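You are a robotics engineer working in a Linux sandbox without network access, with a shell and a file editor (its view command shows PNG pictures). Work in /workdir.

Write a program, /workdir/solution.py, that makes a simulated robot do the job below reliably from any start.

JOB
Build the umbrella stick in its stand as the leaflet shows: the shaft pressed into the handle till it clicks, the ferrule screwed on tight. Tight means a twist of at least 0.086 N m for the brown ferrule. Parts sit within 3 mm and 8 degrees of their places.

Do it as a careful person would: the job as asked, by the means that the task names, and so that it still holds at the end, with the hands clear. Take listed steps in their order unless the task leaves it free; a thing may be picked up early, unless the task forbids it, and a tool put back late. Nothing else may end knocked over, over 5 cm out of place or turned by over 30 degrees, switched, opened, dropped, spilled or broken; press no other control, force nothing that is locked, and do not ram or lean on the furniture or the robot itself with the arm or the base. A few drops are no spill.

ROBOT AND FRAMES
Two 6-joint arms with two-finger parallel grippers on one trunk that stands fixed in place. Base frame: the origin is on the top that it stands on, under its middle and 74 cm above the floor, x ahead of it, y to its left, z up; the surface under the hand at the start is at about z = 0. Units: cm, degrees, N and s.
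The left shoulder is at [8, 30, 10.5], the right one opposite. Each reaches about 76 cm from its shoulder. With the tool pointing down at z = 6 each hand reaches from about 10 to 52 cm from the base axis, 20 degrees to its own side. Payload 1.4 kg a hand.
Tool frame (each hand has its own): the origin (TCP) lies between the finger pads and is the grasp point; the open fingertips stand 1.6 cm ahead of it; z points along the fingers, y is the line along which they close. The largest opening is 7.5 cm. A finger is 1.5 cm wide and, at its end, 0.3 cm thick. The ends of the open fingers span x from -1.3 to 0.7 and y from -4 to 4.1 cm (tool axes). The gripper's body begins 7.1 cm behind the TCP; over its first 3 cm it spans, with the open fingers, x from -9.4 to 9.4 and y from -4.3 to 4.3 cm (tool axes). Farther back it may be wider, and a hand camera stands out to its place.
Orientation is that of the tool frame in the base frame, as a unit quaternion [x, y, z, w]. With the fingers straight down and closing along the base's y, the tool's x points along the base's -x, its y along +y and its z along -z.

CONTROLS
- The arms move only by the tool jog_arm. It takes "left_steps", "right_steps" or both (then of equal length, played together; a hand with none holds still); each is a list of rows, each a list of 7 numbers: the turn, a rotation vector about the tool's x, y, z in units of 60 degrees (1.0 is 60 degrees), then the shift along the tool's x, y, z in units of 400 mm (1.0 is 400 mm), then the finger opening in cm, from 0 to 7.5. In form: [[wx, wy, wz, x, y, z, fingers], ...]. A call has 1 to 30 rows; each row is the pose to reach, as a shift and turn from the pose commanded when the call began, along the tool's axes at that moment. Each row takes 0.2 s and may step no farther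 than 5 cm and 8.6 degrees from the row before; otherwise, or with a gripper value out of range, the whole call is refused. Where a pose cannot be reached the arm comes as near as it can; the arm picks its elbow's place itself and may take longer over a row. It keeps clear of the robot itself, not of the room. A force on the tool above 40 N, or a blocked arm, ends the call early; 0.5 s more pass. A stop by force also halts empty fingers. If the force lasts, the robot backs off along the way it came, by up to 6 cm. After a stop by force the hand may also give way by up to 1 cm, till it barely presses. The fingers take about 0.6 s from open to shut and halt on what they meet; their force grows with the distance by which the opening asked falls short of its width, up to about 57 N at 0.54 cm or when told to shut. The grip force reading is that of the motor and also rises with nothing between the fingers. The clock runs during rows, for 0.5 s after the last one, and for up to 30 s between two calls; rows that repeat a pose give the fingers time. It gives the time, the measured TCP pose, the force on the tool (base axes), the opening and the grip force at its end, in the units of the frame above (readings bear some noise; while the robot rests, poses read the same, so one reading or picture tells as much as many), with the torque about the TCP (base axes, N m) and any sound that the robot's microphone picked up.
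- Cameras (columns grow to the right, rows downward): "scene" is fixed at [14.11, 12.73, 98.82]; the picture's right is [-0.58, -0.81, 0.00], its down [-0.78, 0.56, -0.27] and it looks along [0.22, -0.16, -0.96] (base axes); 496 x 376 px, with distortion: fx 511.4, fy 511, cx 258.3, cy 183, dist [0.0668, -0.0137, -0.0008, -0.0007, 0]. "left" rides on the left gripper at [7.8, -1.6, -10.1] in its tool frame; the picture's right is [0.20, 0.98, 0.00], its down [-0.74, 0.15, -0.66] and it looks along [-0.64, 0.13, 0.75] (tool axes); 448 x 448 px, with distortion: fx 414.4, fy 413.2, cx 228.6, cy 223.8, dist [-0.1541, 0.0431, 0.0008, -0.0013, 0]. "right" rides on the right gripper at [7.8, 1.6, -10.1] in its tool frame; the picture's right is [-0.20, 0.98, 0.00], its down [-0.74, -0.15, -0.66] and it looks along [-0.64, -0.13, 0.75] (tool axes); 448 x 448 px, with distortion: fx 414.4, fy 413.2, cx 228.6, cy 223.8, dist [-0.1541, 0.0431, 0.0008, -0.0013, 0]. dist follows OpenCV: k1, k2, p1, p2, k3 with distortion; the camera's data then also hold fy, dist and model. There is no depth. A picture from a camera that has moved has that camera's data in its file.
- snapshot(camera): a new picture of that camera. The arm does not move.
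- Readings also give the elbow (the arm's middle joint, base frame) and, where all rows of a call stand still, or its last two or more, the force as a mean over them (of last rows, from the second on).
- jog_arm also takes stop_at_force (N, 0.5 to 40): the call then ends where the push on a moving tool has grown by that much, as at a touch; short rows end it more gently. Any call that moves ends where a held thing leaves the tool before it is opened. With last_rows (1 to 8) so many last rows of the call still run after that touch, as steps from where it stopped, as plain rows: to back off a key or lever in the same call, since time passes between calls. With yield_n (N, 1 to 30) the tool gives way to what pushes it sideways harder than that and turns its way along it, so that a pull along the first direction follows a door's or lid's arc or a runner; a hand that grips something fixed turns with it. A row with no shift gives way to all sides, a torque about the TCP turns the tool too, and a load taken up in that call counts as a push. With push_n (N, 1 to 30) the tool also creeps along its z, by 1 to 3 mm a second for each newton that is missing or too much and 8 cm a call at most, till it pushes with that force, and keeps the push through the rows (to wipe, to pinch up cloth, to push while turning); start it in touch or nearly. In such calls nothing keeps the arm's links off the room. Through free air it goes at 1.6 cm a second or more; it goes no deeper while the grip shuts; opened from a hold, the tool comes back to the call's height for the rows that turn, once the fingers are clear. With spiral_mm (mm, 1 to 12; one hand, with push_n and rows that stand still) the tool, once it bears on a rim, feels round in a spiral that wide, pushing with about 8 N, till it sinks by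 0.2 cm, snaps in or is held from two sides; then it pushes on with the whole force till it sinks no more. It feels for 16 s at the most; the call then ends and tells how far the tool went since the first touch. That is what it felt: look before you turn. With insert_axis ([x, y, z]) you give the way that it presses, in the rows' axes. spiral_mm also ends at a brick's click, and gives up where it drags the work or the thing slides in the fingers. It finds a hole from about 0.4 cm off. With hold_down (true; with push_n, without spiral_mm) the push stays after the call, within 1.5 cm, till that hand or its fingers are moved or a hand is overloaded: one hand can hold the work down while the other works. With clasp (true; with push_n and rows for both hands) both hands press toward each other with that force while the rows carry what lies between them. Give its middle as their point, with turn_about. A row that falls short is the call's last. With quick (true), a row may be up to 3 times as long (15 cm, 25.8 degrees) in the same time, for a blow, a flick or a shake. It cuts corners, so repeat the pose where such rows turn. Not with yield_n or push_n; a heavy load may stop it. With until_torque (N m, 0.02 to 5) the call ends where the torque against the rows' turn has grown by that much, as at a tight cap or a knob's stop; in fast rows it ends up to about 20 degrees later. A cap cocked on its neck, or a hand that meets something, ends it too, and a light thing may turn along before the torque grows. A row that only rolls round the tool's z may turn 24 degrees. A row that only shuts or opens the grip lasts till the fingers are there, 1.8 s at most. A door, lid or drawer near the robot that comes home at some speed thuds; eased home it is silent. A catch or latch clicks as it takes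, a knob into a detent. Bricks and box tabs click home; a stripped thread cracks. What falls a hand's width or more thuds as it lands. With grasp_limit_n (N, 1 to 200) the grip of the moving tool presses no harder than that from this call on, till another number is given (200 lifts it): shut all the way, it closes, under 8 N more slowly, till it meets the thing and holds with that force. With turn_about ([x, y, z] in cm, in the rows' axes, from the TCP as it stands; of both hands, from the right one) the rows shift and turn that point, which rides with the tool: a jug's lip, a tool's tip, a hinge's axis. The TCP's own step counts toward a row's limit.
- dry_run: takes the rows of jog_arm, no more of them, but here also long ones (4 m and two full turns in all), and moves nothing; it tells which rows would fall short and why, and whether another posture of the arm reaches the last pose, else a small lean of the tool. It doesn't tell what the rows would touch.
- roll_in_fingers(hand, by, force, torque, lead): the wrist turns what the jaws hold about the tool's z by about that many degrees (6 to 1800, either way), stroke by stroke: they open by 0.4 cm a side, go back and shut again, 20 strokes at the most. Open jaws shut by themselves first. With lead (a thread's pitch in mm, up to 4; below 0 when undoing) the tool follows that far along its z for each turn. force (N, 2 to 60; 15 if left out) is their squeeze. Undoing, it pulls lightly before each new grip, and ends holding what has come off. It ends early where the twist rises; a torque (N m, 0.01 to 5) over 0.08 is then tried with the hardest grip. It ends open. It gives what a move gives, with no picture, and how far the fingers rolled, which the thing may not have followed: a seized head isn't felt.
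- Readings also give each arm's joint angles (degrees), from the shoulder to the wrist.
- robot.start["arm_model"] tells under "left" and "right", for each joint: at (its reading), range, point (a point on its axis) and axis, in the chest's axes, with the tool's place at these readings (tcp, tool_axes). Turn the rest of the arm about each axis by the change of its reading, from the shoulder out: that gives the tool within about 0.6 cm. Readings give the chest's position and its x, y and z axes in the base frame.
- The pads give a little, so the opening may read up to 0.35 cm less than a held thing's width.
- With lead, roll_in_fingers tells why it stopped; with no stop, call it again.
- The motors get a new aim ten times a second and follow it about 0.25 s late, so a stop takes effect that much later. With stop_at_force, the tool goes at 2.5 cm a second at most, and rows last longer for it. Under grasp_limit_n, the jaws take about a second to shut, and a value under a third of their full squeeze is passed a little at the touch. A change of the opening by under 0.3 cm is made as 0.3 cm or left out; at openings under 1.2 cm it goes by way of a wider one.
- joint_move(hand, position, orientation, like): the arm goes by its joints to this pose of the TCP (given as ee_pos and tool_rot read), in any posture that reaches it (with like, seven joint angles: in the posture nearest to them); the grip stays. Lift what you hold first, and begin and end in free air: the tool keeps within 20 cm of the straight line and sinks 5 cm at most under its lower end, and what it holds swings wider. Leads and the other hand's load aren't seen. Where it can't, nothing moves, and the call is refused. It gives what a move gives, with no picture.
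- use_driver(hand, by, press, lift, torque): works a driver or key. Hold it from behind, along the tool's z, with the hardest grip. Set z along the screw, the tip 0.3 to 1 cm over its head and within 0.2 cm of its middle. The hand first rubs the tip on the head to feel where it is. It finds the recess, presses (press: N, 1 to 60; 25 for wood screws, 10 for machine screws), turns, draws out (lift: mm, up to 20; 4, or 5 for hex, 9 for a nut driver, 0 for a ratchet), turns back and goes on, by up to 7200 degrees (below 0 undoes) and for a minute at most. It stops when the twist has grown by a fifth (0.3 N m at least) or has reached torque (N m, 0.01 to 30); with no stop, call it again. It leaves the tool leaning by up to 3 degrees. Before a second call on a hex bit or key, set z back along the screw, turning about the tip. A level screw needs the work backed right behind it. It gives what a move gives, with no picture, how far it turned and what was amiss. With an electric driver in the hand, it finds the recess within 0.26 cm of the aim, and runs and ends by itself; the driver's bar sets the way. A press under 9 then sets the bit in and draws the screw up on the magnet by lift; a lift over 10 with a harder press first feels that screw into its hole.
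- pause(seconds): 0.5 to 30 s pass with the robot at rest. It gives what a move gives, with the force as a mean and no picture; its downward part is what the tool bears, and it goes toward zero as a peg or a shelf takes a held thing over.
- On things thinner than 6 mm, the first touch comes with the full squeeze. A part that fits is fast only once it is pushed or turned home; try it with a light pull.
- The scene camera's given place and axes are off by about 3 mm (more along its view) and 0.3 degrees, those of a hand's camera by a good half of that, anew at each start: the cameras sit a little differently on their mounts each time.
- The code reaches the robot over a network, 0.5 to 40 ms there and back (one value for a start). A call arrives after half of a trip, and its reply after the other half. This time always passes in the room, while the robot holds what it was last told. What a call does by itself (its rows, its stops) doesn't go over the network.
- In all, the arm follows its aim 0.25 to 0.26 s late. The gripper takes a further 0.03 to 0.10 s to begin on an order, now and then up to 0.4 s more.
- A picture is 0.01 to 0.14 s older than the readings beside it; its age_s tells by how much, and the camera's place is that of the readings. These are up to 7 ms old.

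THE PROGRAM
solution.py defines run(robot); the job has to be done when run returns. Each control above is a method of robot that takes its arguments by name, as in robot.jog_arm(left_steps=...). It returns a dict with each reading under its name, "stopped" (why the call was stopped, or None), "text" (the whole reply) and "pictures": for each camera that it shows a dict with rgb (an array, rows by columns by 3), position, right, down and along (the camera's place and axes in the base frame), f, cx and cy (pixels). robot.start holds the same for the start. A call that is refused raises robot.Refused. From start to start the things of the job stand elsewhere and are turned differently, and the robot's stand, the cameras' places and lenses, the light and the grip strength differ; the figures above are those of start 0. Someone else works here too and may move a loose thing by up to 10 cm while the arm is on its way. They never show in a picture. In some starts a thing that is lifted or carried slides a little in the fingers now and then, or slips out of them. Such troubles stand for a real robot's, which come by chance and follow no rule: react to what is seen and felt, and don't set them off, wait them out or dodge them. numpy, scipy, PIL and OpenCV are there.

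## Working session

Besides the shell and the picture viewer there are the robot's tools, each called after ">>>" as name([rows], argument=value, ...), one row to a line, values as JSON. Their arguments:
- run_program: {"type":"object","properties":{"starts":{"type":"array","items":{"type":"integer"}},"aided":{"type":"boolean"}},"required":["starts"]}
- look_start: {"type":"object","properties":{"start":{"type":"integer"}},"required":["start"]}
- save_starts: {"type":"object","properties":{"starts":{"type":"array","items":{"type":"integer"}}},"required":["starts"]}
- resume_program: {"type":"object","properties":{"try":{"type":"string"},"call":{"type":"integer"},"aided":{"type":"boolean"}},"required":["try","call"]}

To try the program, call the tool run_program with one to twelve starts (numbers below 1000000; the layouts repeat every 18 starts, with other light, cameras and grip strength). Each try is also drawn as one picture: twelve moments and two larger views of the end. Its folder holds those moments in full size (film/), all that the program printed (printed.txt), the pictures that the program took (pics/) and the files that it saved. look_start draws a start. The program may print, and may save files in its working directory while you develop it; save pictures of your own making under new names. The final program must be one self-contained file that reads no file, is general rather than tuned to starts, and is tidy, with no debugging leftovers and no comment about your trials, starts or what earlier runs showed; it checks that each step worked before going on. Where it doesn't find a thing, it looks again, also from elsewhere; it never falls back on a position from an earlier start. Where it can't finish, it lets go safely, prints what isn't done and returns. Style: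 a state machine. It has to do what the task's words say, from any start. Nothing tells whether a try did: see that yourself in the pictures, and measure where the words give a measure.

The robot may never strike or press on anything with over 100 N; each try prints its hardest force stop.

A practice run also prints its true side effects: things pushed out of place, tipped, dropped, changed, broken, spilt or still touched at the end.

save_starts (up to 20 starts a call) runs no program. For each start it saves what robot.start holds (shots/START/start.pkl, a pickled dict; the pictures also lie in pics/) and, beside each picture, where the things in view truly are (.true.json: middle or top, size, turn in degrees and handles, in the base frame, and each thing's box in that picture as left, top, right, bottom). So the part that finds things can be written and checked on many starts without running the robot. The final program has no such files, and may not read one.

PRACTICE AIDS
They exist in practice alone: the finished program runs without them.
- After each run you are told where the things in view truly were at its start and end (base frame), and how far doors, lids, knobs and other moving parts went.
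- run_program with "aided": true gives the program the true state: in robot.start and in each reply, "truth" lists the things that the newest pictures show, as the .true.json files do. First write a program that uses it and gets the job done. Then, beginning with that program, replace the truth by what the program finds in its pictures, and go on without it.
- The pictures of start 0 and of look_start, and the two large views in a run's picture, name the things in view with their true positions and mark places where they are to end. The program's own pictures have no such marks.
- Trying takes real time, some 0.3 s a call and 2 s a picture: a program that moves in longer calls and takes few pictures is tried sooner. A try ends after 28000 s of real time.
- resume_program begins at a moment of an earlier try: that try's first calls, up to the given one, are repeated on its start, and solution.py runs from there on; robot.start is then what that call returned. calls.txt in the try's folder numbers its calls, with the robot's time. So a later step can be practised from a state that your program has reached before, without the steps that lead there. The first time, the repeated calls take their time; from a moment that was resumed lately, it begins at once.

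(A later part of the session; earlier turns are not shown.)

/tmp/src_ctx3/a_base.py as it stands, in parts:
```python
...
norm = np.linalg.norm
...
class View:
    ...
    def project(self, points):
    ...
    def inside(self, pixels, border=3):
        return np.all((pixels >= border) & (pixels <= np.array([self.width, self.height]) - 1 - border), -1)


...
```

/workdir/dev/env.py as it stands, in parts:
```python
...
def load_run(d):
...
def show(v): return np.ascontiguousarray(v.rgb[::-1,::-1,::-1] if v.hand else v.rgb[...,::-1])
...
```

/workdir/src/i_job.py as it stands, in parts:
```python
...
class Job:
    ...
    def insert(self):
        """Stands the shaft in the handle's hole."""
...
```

View /workdir/v/a.png

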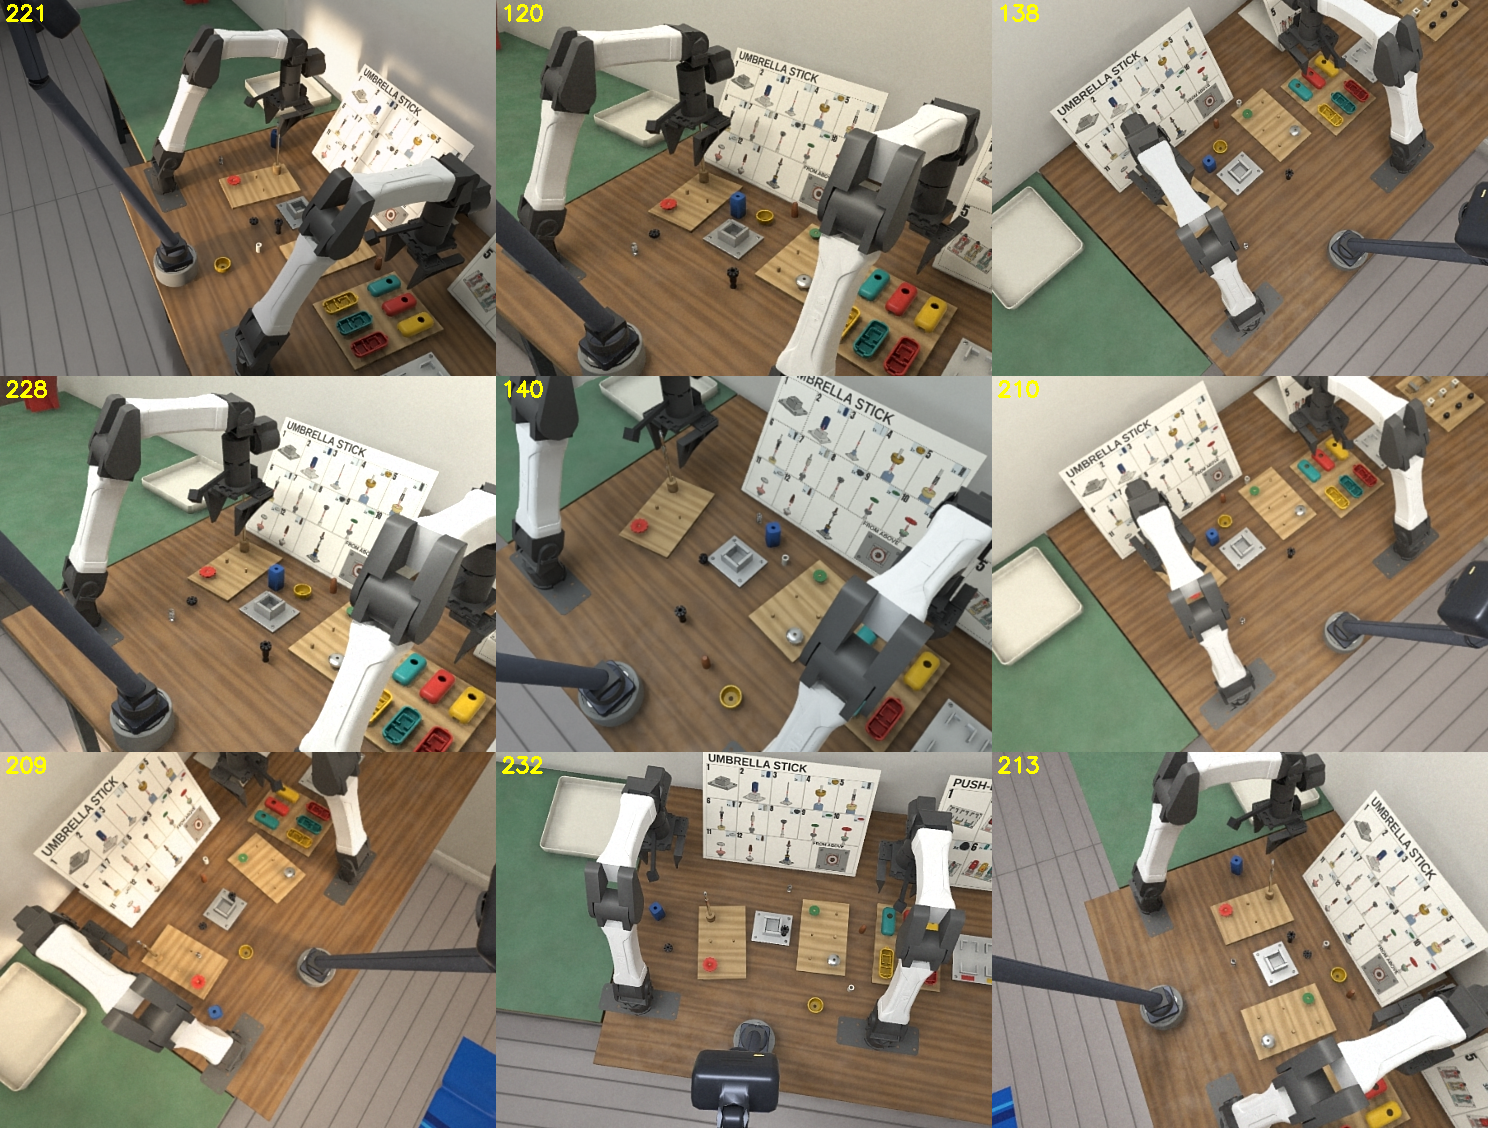

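```bash
cd /workdir && for s in 70 56; do grep -n -B4 -A22 "no longer" runs/018_start$s/log.txt | cut -c1-230 | sed 's/^[0-9]*[-:]//'; echo ======; done
```

```text
[642 904s] == NEXT washer
[642 904s] == PICK rosette
[642 904s] grasp right True lean 38 world 38 az 79 open 5.4 [17.84 13.93  1.91]
[646 914s] glance 101 0.0 [-0.67  0.11 -0.08] [ 0.   -0.    0.65] <17.7 1.4 0.2 t180 y93>
[646 914s] TROUBLE it is no longer where it was 
[646 914s] == RECOVER rosette
[648 919s] == FIND rosette
[650 926s] fixture board 0.46 [24.76 11.93  0.  ]
[650 926s] fixture board 0.16 [ 30.07 -14.09   0.  ]
[650 926s] hints rosette [(0.82, array([18.,  2.])), (0.36, array([ 39., -37.])), (0.33, array([ 35., -37.]))]
[654 936s]   verify rosette [18.24  1.5   0.15] 2 0.89 [18.35  1.26 -0.09] [ 0. -0.  1.]
[654 936s] == PICK rosette
[654 936s] grasp right True lean 32 world 32 az 72 open 5.4 [18.35  1.26 -0.24]
[659 952s] glance 102 0.77 [-0.13  0.24  0.22] [ 0.   -0.    0.54] <17.7 1.4 0.2 t180 y93>
[661 954s] glance 103 0.65 [ 0.01 -0.01 -0.01] [ 0.   -0.   -0.11] <17.7 1.4 0.2 t180 y93>
[663 958s] sank 0.45 dq [ 0.02  0.15 -0.02 -0.01  0.09 -0.  ] [-1.6 -4.9  4.8]
[665 961s] gripped 3.64 6.5
[667 965s] lifted 104 3.64 0.51 <18.0 1.6 5.0 t180 y84>
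[667 965s] == THREAD rosette
[671 974s] measure 105 [0.41 0.53 0.56 0.38 0.38 0.31 0.32 0.26 0.25] held [-0.38  0.01  0.26] -0.1 target [-0.02 -0.02 -0.05] [-0.  -0.1] [0.7 0.7 0.9 0.8] rel [ 0.19  0.42 23.69] tilt 0.5 <30.2 -0.1 23.9 t180 y62>
[674 978s] measure 106 [0.62 0.58 0.54 0.35 0.34 0.33 0.31 0.25 0.27] held [ 0.02 -0.01 -0.02] 0.2 target [-0.08 -0.01  0.04] [0.1 0.1] [0.6 0.7 0.8 0.7] rel [-0.01  0.16 21.71] tilt 0.6 <30.0 -0.4 21.9 t179 y62>
[674 978s] settle 0 4.0
[680 982s] measure 107 [0.65 0.59 0.56 0.35 0.33 0.31 0.32 0.26 0.26] held [-0.01  0.    0.02] 0.0 target [-0.05  0.06 -0.01] [0.  0.2] [0.6 0.7 0.8 0.7] rel [-0.01 -0.14 21.68] tilt 0.6 <30.0 -0.7 21.9 t180 y62>
[680 982s] settle 0 1.2
[683 983s] measure 108 [0.64 0.58 0.55 0.34 0.34 0.34 0.31 0.26 0.29] held [-0.02  0.01  0.03] 0.0 target [0.01 0.02 0.  ] [-0.   0.2] [0.6 0.7 0.8 0.7] rel [-0.05 -0.08 21.67] tilt 0.3 <29.9 -0.7 21.9 t179 y61>
[684 985s] sank 1.19 dq [ 0.06  1.52  0.01  0.   -0.04 -0.07] [-1.3 -1.7 -0.2]
[686 985s] measure 109 [0.61 0.56 0.53 0.43 0.35 0.33 0.29 0.31 0.27] held [ 0.04  0.01 -0.07] -1.3 target [ 0.03  0.01 -0.01] [0.1 0.3] [0.6 0.7 0.9 0.7] rel [ 0.05  0.08 20.79] tilt 0.2 <30.1 -0.5 21.0 t179 y61>
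======
[271 433s] == PICK runner
[271 433s] grasp left True lean 38 world 38 az -74 open 4.0 [ 21.86 -12.02  -0.09]
[275 442s] glance 43 0.61 [-0.08  0.03 -0.08] [ 0.   -0.    0.78] <22.1 -11.7 2.2 t0 y56>
[277 444s] glance 44 0.01 [ 0.15 -0.17  0.41] [-0.   -0.   -0.29] <17.2 -9.7 1.0 t83 y68>
[277 444s] TROUBLE it is no longer where it was 
[277 444s] == RECOVER runner
[279 449s] == FIND runner
[281 454s] hints runner [(0.49, array([ 17., -10.]))]
[285 464s]   verify runner [16.62 -9.86  1.11] 2 0.59 [ 17.06 -10.03   0.59] [-0.93  0.35  0.1 ]
[285 464s] == PICK runner
[285 464s] grasp right True lean 80 world -4 az 159 open 4.0 [ 19.1  -10.81   0.36]
[291 484s] glance 45 0.54 [-0.38  0.21  0.18] [-0.04  0.01 -0.74] <17.2 -9.7 1.0 t83 y68>
[293 486s] glance 46 0.54 [-0.08  0.01  0.03] [0.22 0.63 0.12] <17.2 -9.7 1.0 t83 y68>
[296 491s] gripped 2.17 11.2
[298 495s] lifted 47 2.17 0.75 <17.3 -9.7 6.2 t82 y68>
[298 495s] == THREAD runner
[302 506s] measure 48 [0.39 0.57 0.56 0.47 0.41 0.36 0.37 0.33 0.3 ] held [ 0.26 -0.01 -0.28] -1.0 target [0.11 0.11 0.07] [-0.  -0.1] [0.8 0.5 0.9 0.6] rel [-0.28 -0.5  22.69] tilt 0.9 <34.7 4.0 24.9 t1 y-51>
[305 508s] measure 49 [0.76 0.71 0.65] held [-0.01 -0.    0.01] -0.2 target [ 0.   -0.    0.08] [ 0.1 -0. ] [0.8 0.7 0.9 0.7] rel [-0.02  0.02 21.78] tilt 0.1 <35.0 4.5 23.9 t0 y-51>
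[305 508s] settle 0 1.3
[310 511s] measure 50 [0.73 0.67 0.62] held [ 0.  0. -0.] 0.1 target [0.01 0.01 0.06] [ 0.2 -0.1] [0.8 0.6 0.9 0.7] rel [-0.07 -0.02 21.66] tilt 0.4 <35.0 4.5 23.8 t0 y-51>
[311 513s] sank 1.18 dq [ 0.06  1.81  0.03 -0.06 -0.   -0.07] [-1.7 -1.6 -0.1]
[313 513s] measure 51 [0.74 0.68 0.64] held [ 0.    0.   -0.02] 0.1 target [0.03 0.07 0.06] [ 0.2 -0.1] [0.8 0.8 0.9 0.8] rel [ 0.12  0.13 20.22] tilt 2.2 <35.3 4.8 22.5 t2 y-51>
[313 513s] enter 0 depth 1.11 beside 0.18
[314 517s] lowered 18.69 for 18.47 [-0.02  0.01]
[315 519s] lowered 17.84 for 17.90 [0.04 0.05]
[317 519s] measure 52 [0.72 0.67 0.62] held [-0.01 -0.    0.03] -0.5 target [ 0.02 -0.07  0.06] [ 0.2 -0.3] [0.8 0.8 0.9 0.7] rel [ 0.04  0.14 17.78] tilt 0.2 <35.1 4.6 20.0 t0 y-51>
[317 519s] settle 0 4.2
======
```

```bash
cd /workdir && cat dev/slides.py | head -20; python dev/slides.py 018 | tail -30; grep -h "twists" runs/018*/log.txt | cut -c1-160; grep -h "enter [1-9]" runs/018*/log.txt | wc -l;  grep -h "enter 0" runs/018*/log.txt | wc -l; grep -c "settle 8" runs/018*/log.txt
```

```text
import re,glob,sys,numpy as np
for d in sorted(sum([glob.glob('/workdir/runs/'+a+'*') for a in sys.argv[1:]],[])):
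    st='';sunk=False;out=[]
    for l in open(d+'/log.txt'):
        if '== ' in l: st=l.split('== ')[1].strip();sunk=False;n=0
        if ' sank ' in l: sunk=True
        m=re.search(r'measure (\d+).*held \[([^\]]*)\] (\S+) target',l)
        if m and not sunk:
            h=np.array(m[2].split(),float);n+=1
            if np.hypot(h[0],h[2])>(.35 if n==1 else .2) or abs(float(m[3]))>3.5: out.append(f"{st.split()[1]}#{n} {m[1]} ({h[0]:.2f},{h[2]:.2f},{m[3]})")
    print(d.split('/')[-1],*out,sep='  ')
018_start55  handle#1 3 (-0.24,0.31,-0.3)  runner#1 47 (-0.19,0.82,0.1)  washer#2 83 (-0.18,0.26,-0.5)
018_start56  runner#1 48 (0.26,-0.28,-1.0)
018_start57  shaft#2 12 (0.21,0.03,-0.4)  shaft#3 13 (0.12,0.24,-1.0)  spring#1 31 (-0.38,0.04,-0.0)  spring#2 32 (0.22,0.17,-0.0)  runner#1 48 (-0.19,0.32,0.1)  washer#1 81 (-0.35,0.53,-0.7)  washer#2 82 (0.13,-0.18,0.5)  cap#1 101 (-0.13,0.29,-9.7)
018_start60  handle#1 3 (0.16,-0.32,-0.2)  shaft#1 11 (-0.10,-0.35,0.2)  shaft#2 12 (0.02,0.25,-0.8)  spring#1 34 (0.05,-0.42,0.1)  runner#3 50 (0.16,-0.44,2.4)
018_start61  shaft#1 17 (-0.33,-0.24,-1.5)  spring#3 38 (0.21,0.24,-0.0)  notch#1 78 (-0.32,0.44,-12.1)
018_start63  handle#1 3 (0.17,-0.31,-0.1)  spring#1 32 (-0.14,-0.37,0.0)
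018_start64
018_start66
018_start69  shaft#1 12 (-0.36,-0.15,-0.1)
018_start70  shaft#1 11 (-0.45,0.89,-5.3)  shaft#2 12 (0.15,0.18,-1.1)  shaft#4 14 (0.09,0.19,-0.6)  runner#1 58 (0.06,0.38,-0.1)  washer#1 92 (-0.31,0.22,0.2)  rosette#1 105 (-0.38,0.26,-0.1)  cap#1 114 (0.06,0.08,-10.0)
018_start71
[751 1154s] twists [ 0.   -0.01  0.01  0.01  0.17  0.15]
[749 1207s] twists [0.   0.01 0.   0.   0.13 0.06 0.17 0.15]
[736 1183s] twists [ 0.    0.    0.   -0.01  0.09  0.13  0.14]
[814 1262s] twists [ 0.   -0.   -0.   -0.    0.13  0.11  0.13  0.12]
[812 1272s] twists [ 0.   -0.02 -0.02  0.01  0.14  0.14]
[753 1185s] twists [ 0.   -0.01 -0.01 -0.01  0.12  0.14]
[691 1136s] twists [ 0.    0.02 -0.01  0.    0.14  0.11  0.2   0.15]
[733 1162s] twists [ 0.    0.01 -0.    0.    0.16  0.13]
[897 1398s] twists [ 0.   -0.   -0.    0.01  0.11  0.12  0.16  0.16]
[711 1169s] twists [0.   0.01 0.   0.01 0.12 0.12 0.18 0.17]
8
150
runs/018_start55/log.txt:5
runs/018_start56/log.txt:2
runs/018_start57/log.txt:2
runs/018_start60/log.txt:4
runs/018_start61/log.txt:5
runs/018_start63/log.txt:6
runs/018_start64/log.txt:1
runs/018_start66/log.txt:0
runs/018_start69/log.txt:3
runs/018_start70/log.txt:15
runs/018_start71/log.txt:0
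```

```bash
cd /workdir && cat dev/fits.py | head -30; cat src/y_debug.py; cat > /tmp/a.py <<'E'
import sys;sys.path.insert(0,'/workdir/dev')
from env import *
s,V,X=load_run('018_start70')
ims=[]
for v in V:
    if 640<=v.call<=668: print(v.index,v.call,v.hand,v.tag);ims.append(cv2.resize(show(v),(448,448)) )
old=[v for v in V if v.call<100 and v.hand and norm(v.eye-[17.8,14,2])<30 and v.inside(v.project(np.array([[17.8,14,2]])))[0]]
ims+= [show(v) for v in old[:2]]
while len(ims)%4: ims.append(ims[0]*0)
cv2.imwrite('/workdir/v/a.png',np.vstack([np.hstack(ims[i:i+4]) for i in range(0,len(ims),4)]))
E
python /tmp/a.py
```

```text
"""fits.py RUN i j k ... [-n] : overlays of recorded fits"""
exec(open('/workdir/dev/env.py').read())
def fit_views(V,X,i):
    label,vs,ts,*sh=X['fits'][i];out=[];sh=sh[0] if sh else [None]*9
    for k,p,tools in vs:
        v=V[k];v.pose=p.copy();v.tools={h:t.copy() for h,t in tools.items()};v.tint=v.rec['tint'];out.append(v)
    return label,out,[Thing(n,p.copy(),ARMS.get(h),l and Shape(*l)) for (n,p,h),l in zip(ts,sh)]
if __name__=='__main__':
    a=sys.argv[1:];dots='-n' not in a;full='-f' in a
    half=float(a[a.index('-h')+1]) if '-h' in a else None
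    if half: i=a.index('-h');a=a[:i]+a[i+2:]
    a=[x for x in a if x[0]!='-'];s,V,X=load_run(a[0]);ims=[];L=[]
    for i in map(int,a[1:]):
        label,vs,ts=fit_views(V,X,i)
        for v in vs:
            c=v.eye+20*v.pose[:3,2] if full else (ts[0].seen_at(v)[:3,3] if half else None)
            ims.append(overlay(v,ts,420,c,224 if full else half,dots=dots));L.append(f'{i} {label} {v.hand} v{v.index}')
    mont(ims,4,labels=L)


# DBG-BEGIN
np.set_printoptions(precision=2, suppress=True, linewidth=170)
LOG = open("log.txt", "w")
VIEWS, NUDGES, FITS, STATES, AIMS = [], [], [], [], {}
STD = ("t:", "left_", "right_", "chest", "left joints", "right joints")
def _log(self, *a):
    print(f"[{getattr(self, 'calls', 0)} {getattr(self, 'clock', 0):.0f}s]", *a, file=LOG, flush=True)
def _note(self, reply):
    self.calls = getattr(self, "calls", 0) + 1
    self.clock = reply.get("t", 0)
    self.truth = reply.get("truth", getattr(self, "truth", None))
    STATES.append((self.calls, {a.hand: (a.q.copy(), np.array(reply[a.hand + "_force"]), np.array(reply[a.hand + "_torque"]), a.opening, reply[a.hand + "_grip_force"]) for a in self.arms}))
    extra = [l for l in reply["text"].splitlines() if not l.startswith(STD)]
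    if extra and extra != ["taken"] or reply["stopped"]:
        self.log("REPLY", reply["stopped"], extra)
def _keep(self, view, picture):
    self.calls = getattr(self, "calls", 0) + 1
    view.index = len(VIEWS)
    VIEWS.append(dict(pic={k: v for k, v in picture.items() if k != "rgb"}, jpg=_spool(view.rgb), tint=view.tint, truth=getattr(self, "truth", None), hand=view.arm.hand if view.arm else None,
        pose=view.pose.copy(), tag=getattr(self, "tag", ""), call=self.calls,
        arms={a.hand: dict(q=a.q.copy(), slack=a.slack.copy(), opening=a.opening, offset=a.chain.offset.copy(), mount=a.mount, tool=a.tool,
                           load=a.load.name if a.load else None, in_hand=a.load.place.copy() if a.load else None) for a in self.arms}))
SPOOL = open("spool.bin", "w+b")
def _spool(rgb):
    data = cv2.imencode(".png", rgb)[1].tobytes(); SPOOL.write(data); return len(data)
def _dump(robot, extra=None):
    SPOOL.seek(0)
    for v in VIEWS: v["jpg"] = np.frombuffer(SPOOL.read(v["jpg"]), np.uint8)
    SPOOL.truncate(0)
    pickle.dump((robot.start, VIEWS, dict(extra or {}, nudges=NUDGES, fits=FITS, states=STATES, aims=AIMS)), open("views.pkl", "wb"))
def _record(label, views, things):
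    FITS.append((label, [(v.index, v.pose.copy(), {h: t.copy() for h, t in v.tools.items()}) for v in views],
                 [(t.name, t.place.copy(), t.holder.hand if t.holder else None) for t in things], [None if t.shape is SHAPES[t.name] else t.shape.lofts for t in things]))
    return len(FITS) - 1
Rig.log, Rig.note, Rig.keep = _log, _note, _keep
import sys, types, base64, zlib
def _module():
    m = types.ModuleType(__name__); m.__dict__.update(globals()); sys.modules[__name__] = m
def _checkpoint(job, state):
    _module()
    rig, bench = job.rig, job.bench
    saved = rig.robot, bench.views, bench.scenes
    rig.robot, bench.views, bench.scenes = None, [], []
    Shape.__reduce__ = lambda s: (Shape, tuple(s.lofts))
    open(f"ck_{rig.calls:04d}_{state.name}_{job.name}.pkl", "wb").write(pickle.dumps((job, state.name)))
    rig.robot, bench.views, bench.scenes = saved
def _resume(robot, blob):
    _module()
    job, state = pickle.loads(zlib.decompress(base64.b64decode(blob)))
    job.rig.robot = robot
    if AT:
        job.rig.calls = AT[0] - 1
        job.rig.take(robot.start if "left_ee_pos" in robot.start else robot.pause(seconds=0.5))
        for a in job.rig.arms: a.aim = np.array(AT[1].get(a.hand, a.aim))
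        for n, p, h in AT[2]:
            if h: job.arm.load.place = np.array(p)
            else: job.target = job.built().at(np.array(p))
    return job, State[state]
def _truth(rig, name):
    full = dict(handle='square blue handle',cup='yellow tip cup',spring='buffer spring',runner='slim runner',sleeve='white stop sleeve',notch='top notch',washer='green felt washer',rosette='red rosette',cap='silver top cap',shaft='short shaft',ferrule='brown ferrule').get(name)
    return "".join("<%.1f %.1f %.1f t%d y%d>" % (*t["centre"], t["tilt"], t["yaw"]) for t in getattr(rig, "truth", None) or [] if t["name"] == full)
RESUME = AT = None
STOP_AFTER = None
# DBG-END
209 641 left CHECK washer
210 642 right CHECK washer
211 646 right PICK rosette
212 650 None FIND rosette
213 652 left FIND rosette
214 654 left FIND rosette
215 659 right PICK rosette
216 661 right PICK rosette
217 667 right PICK rosette
```

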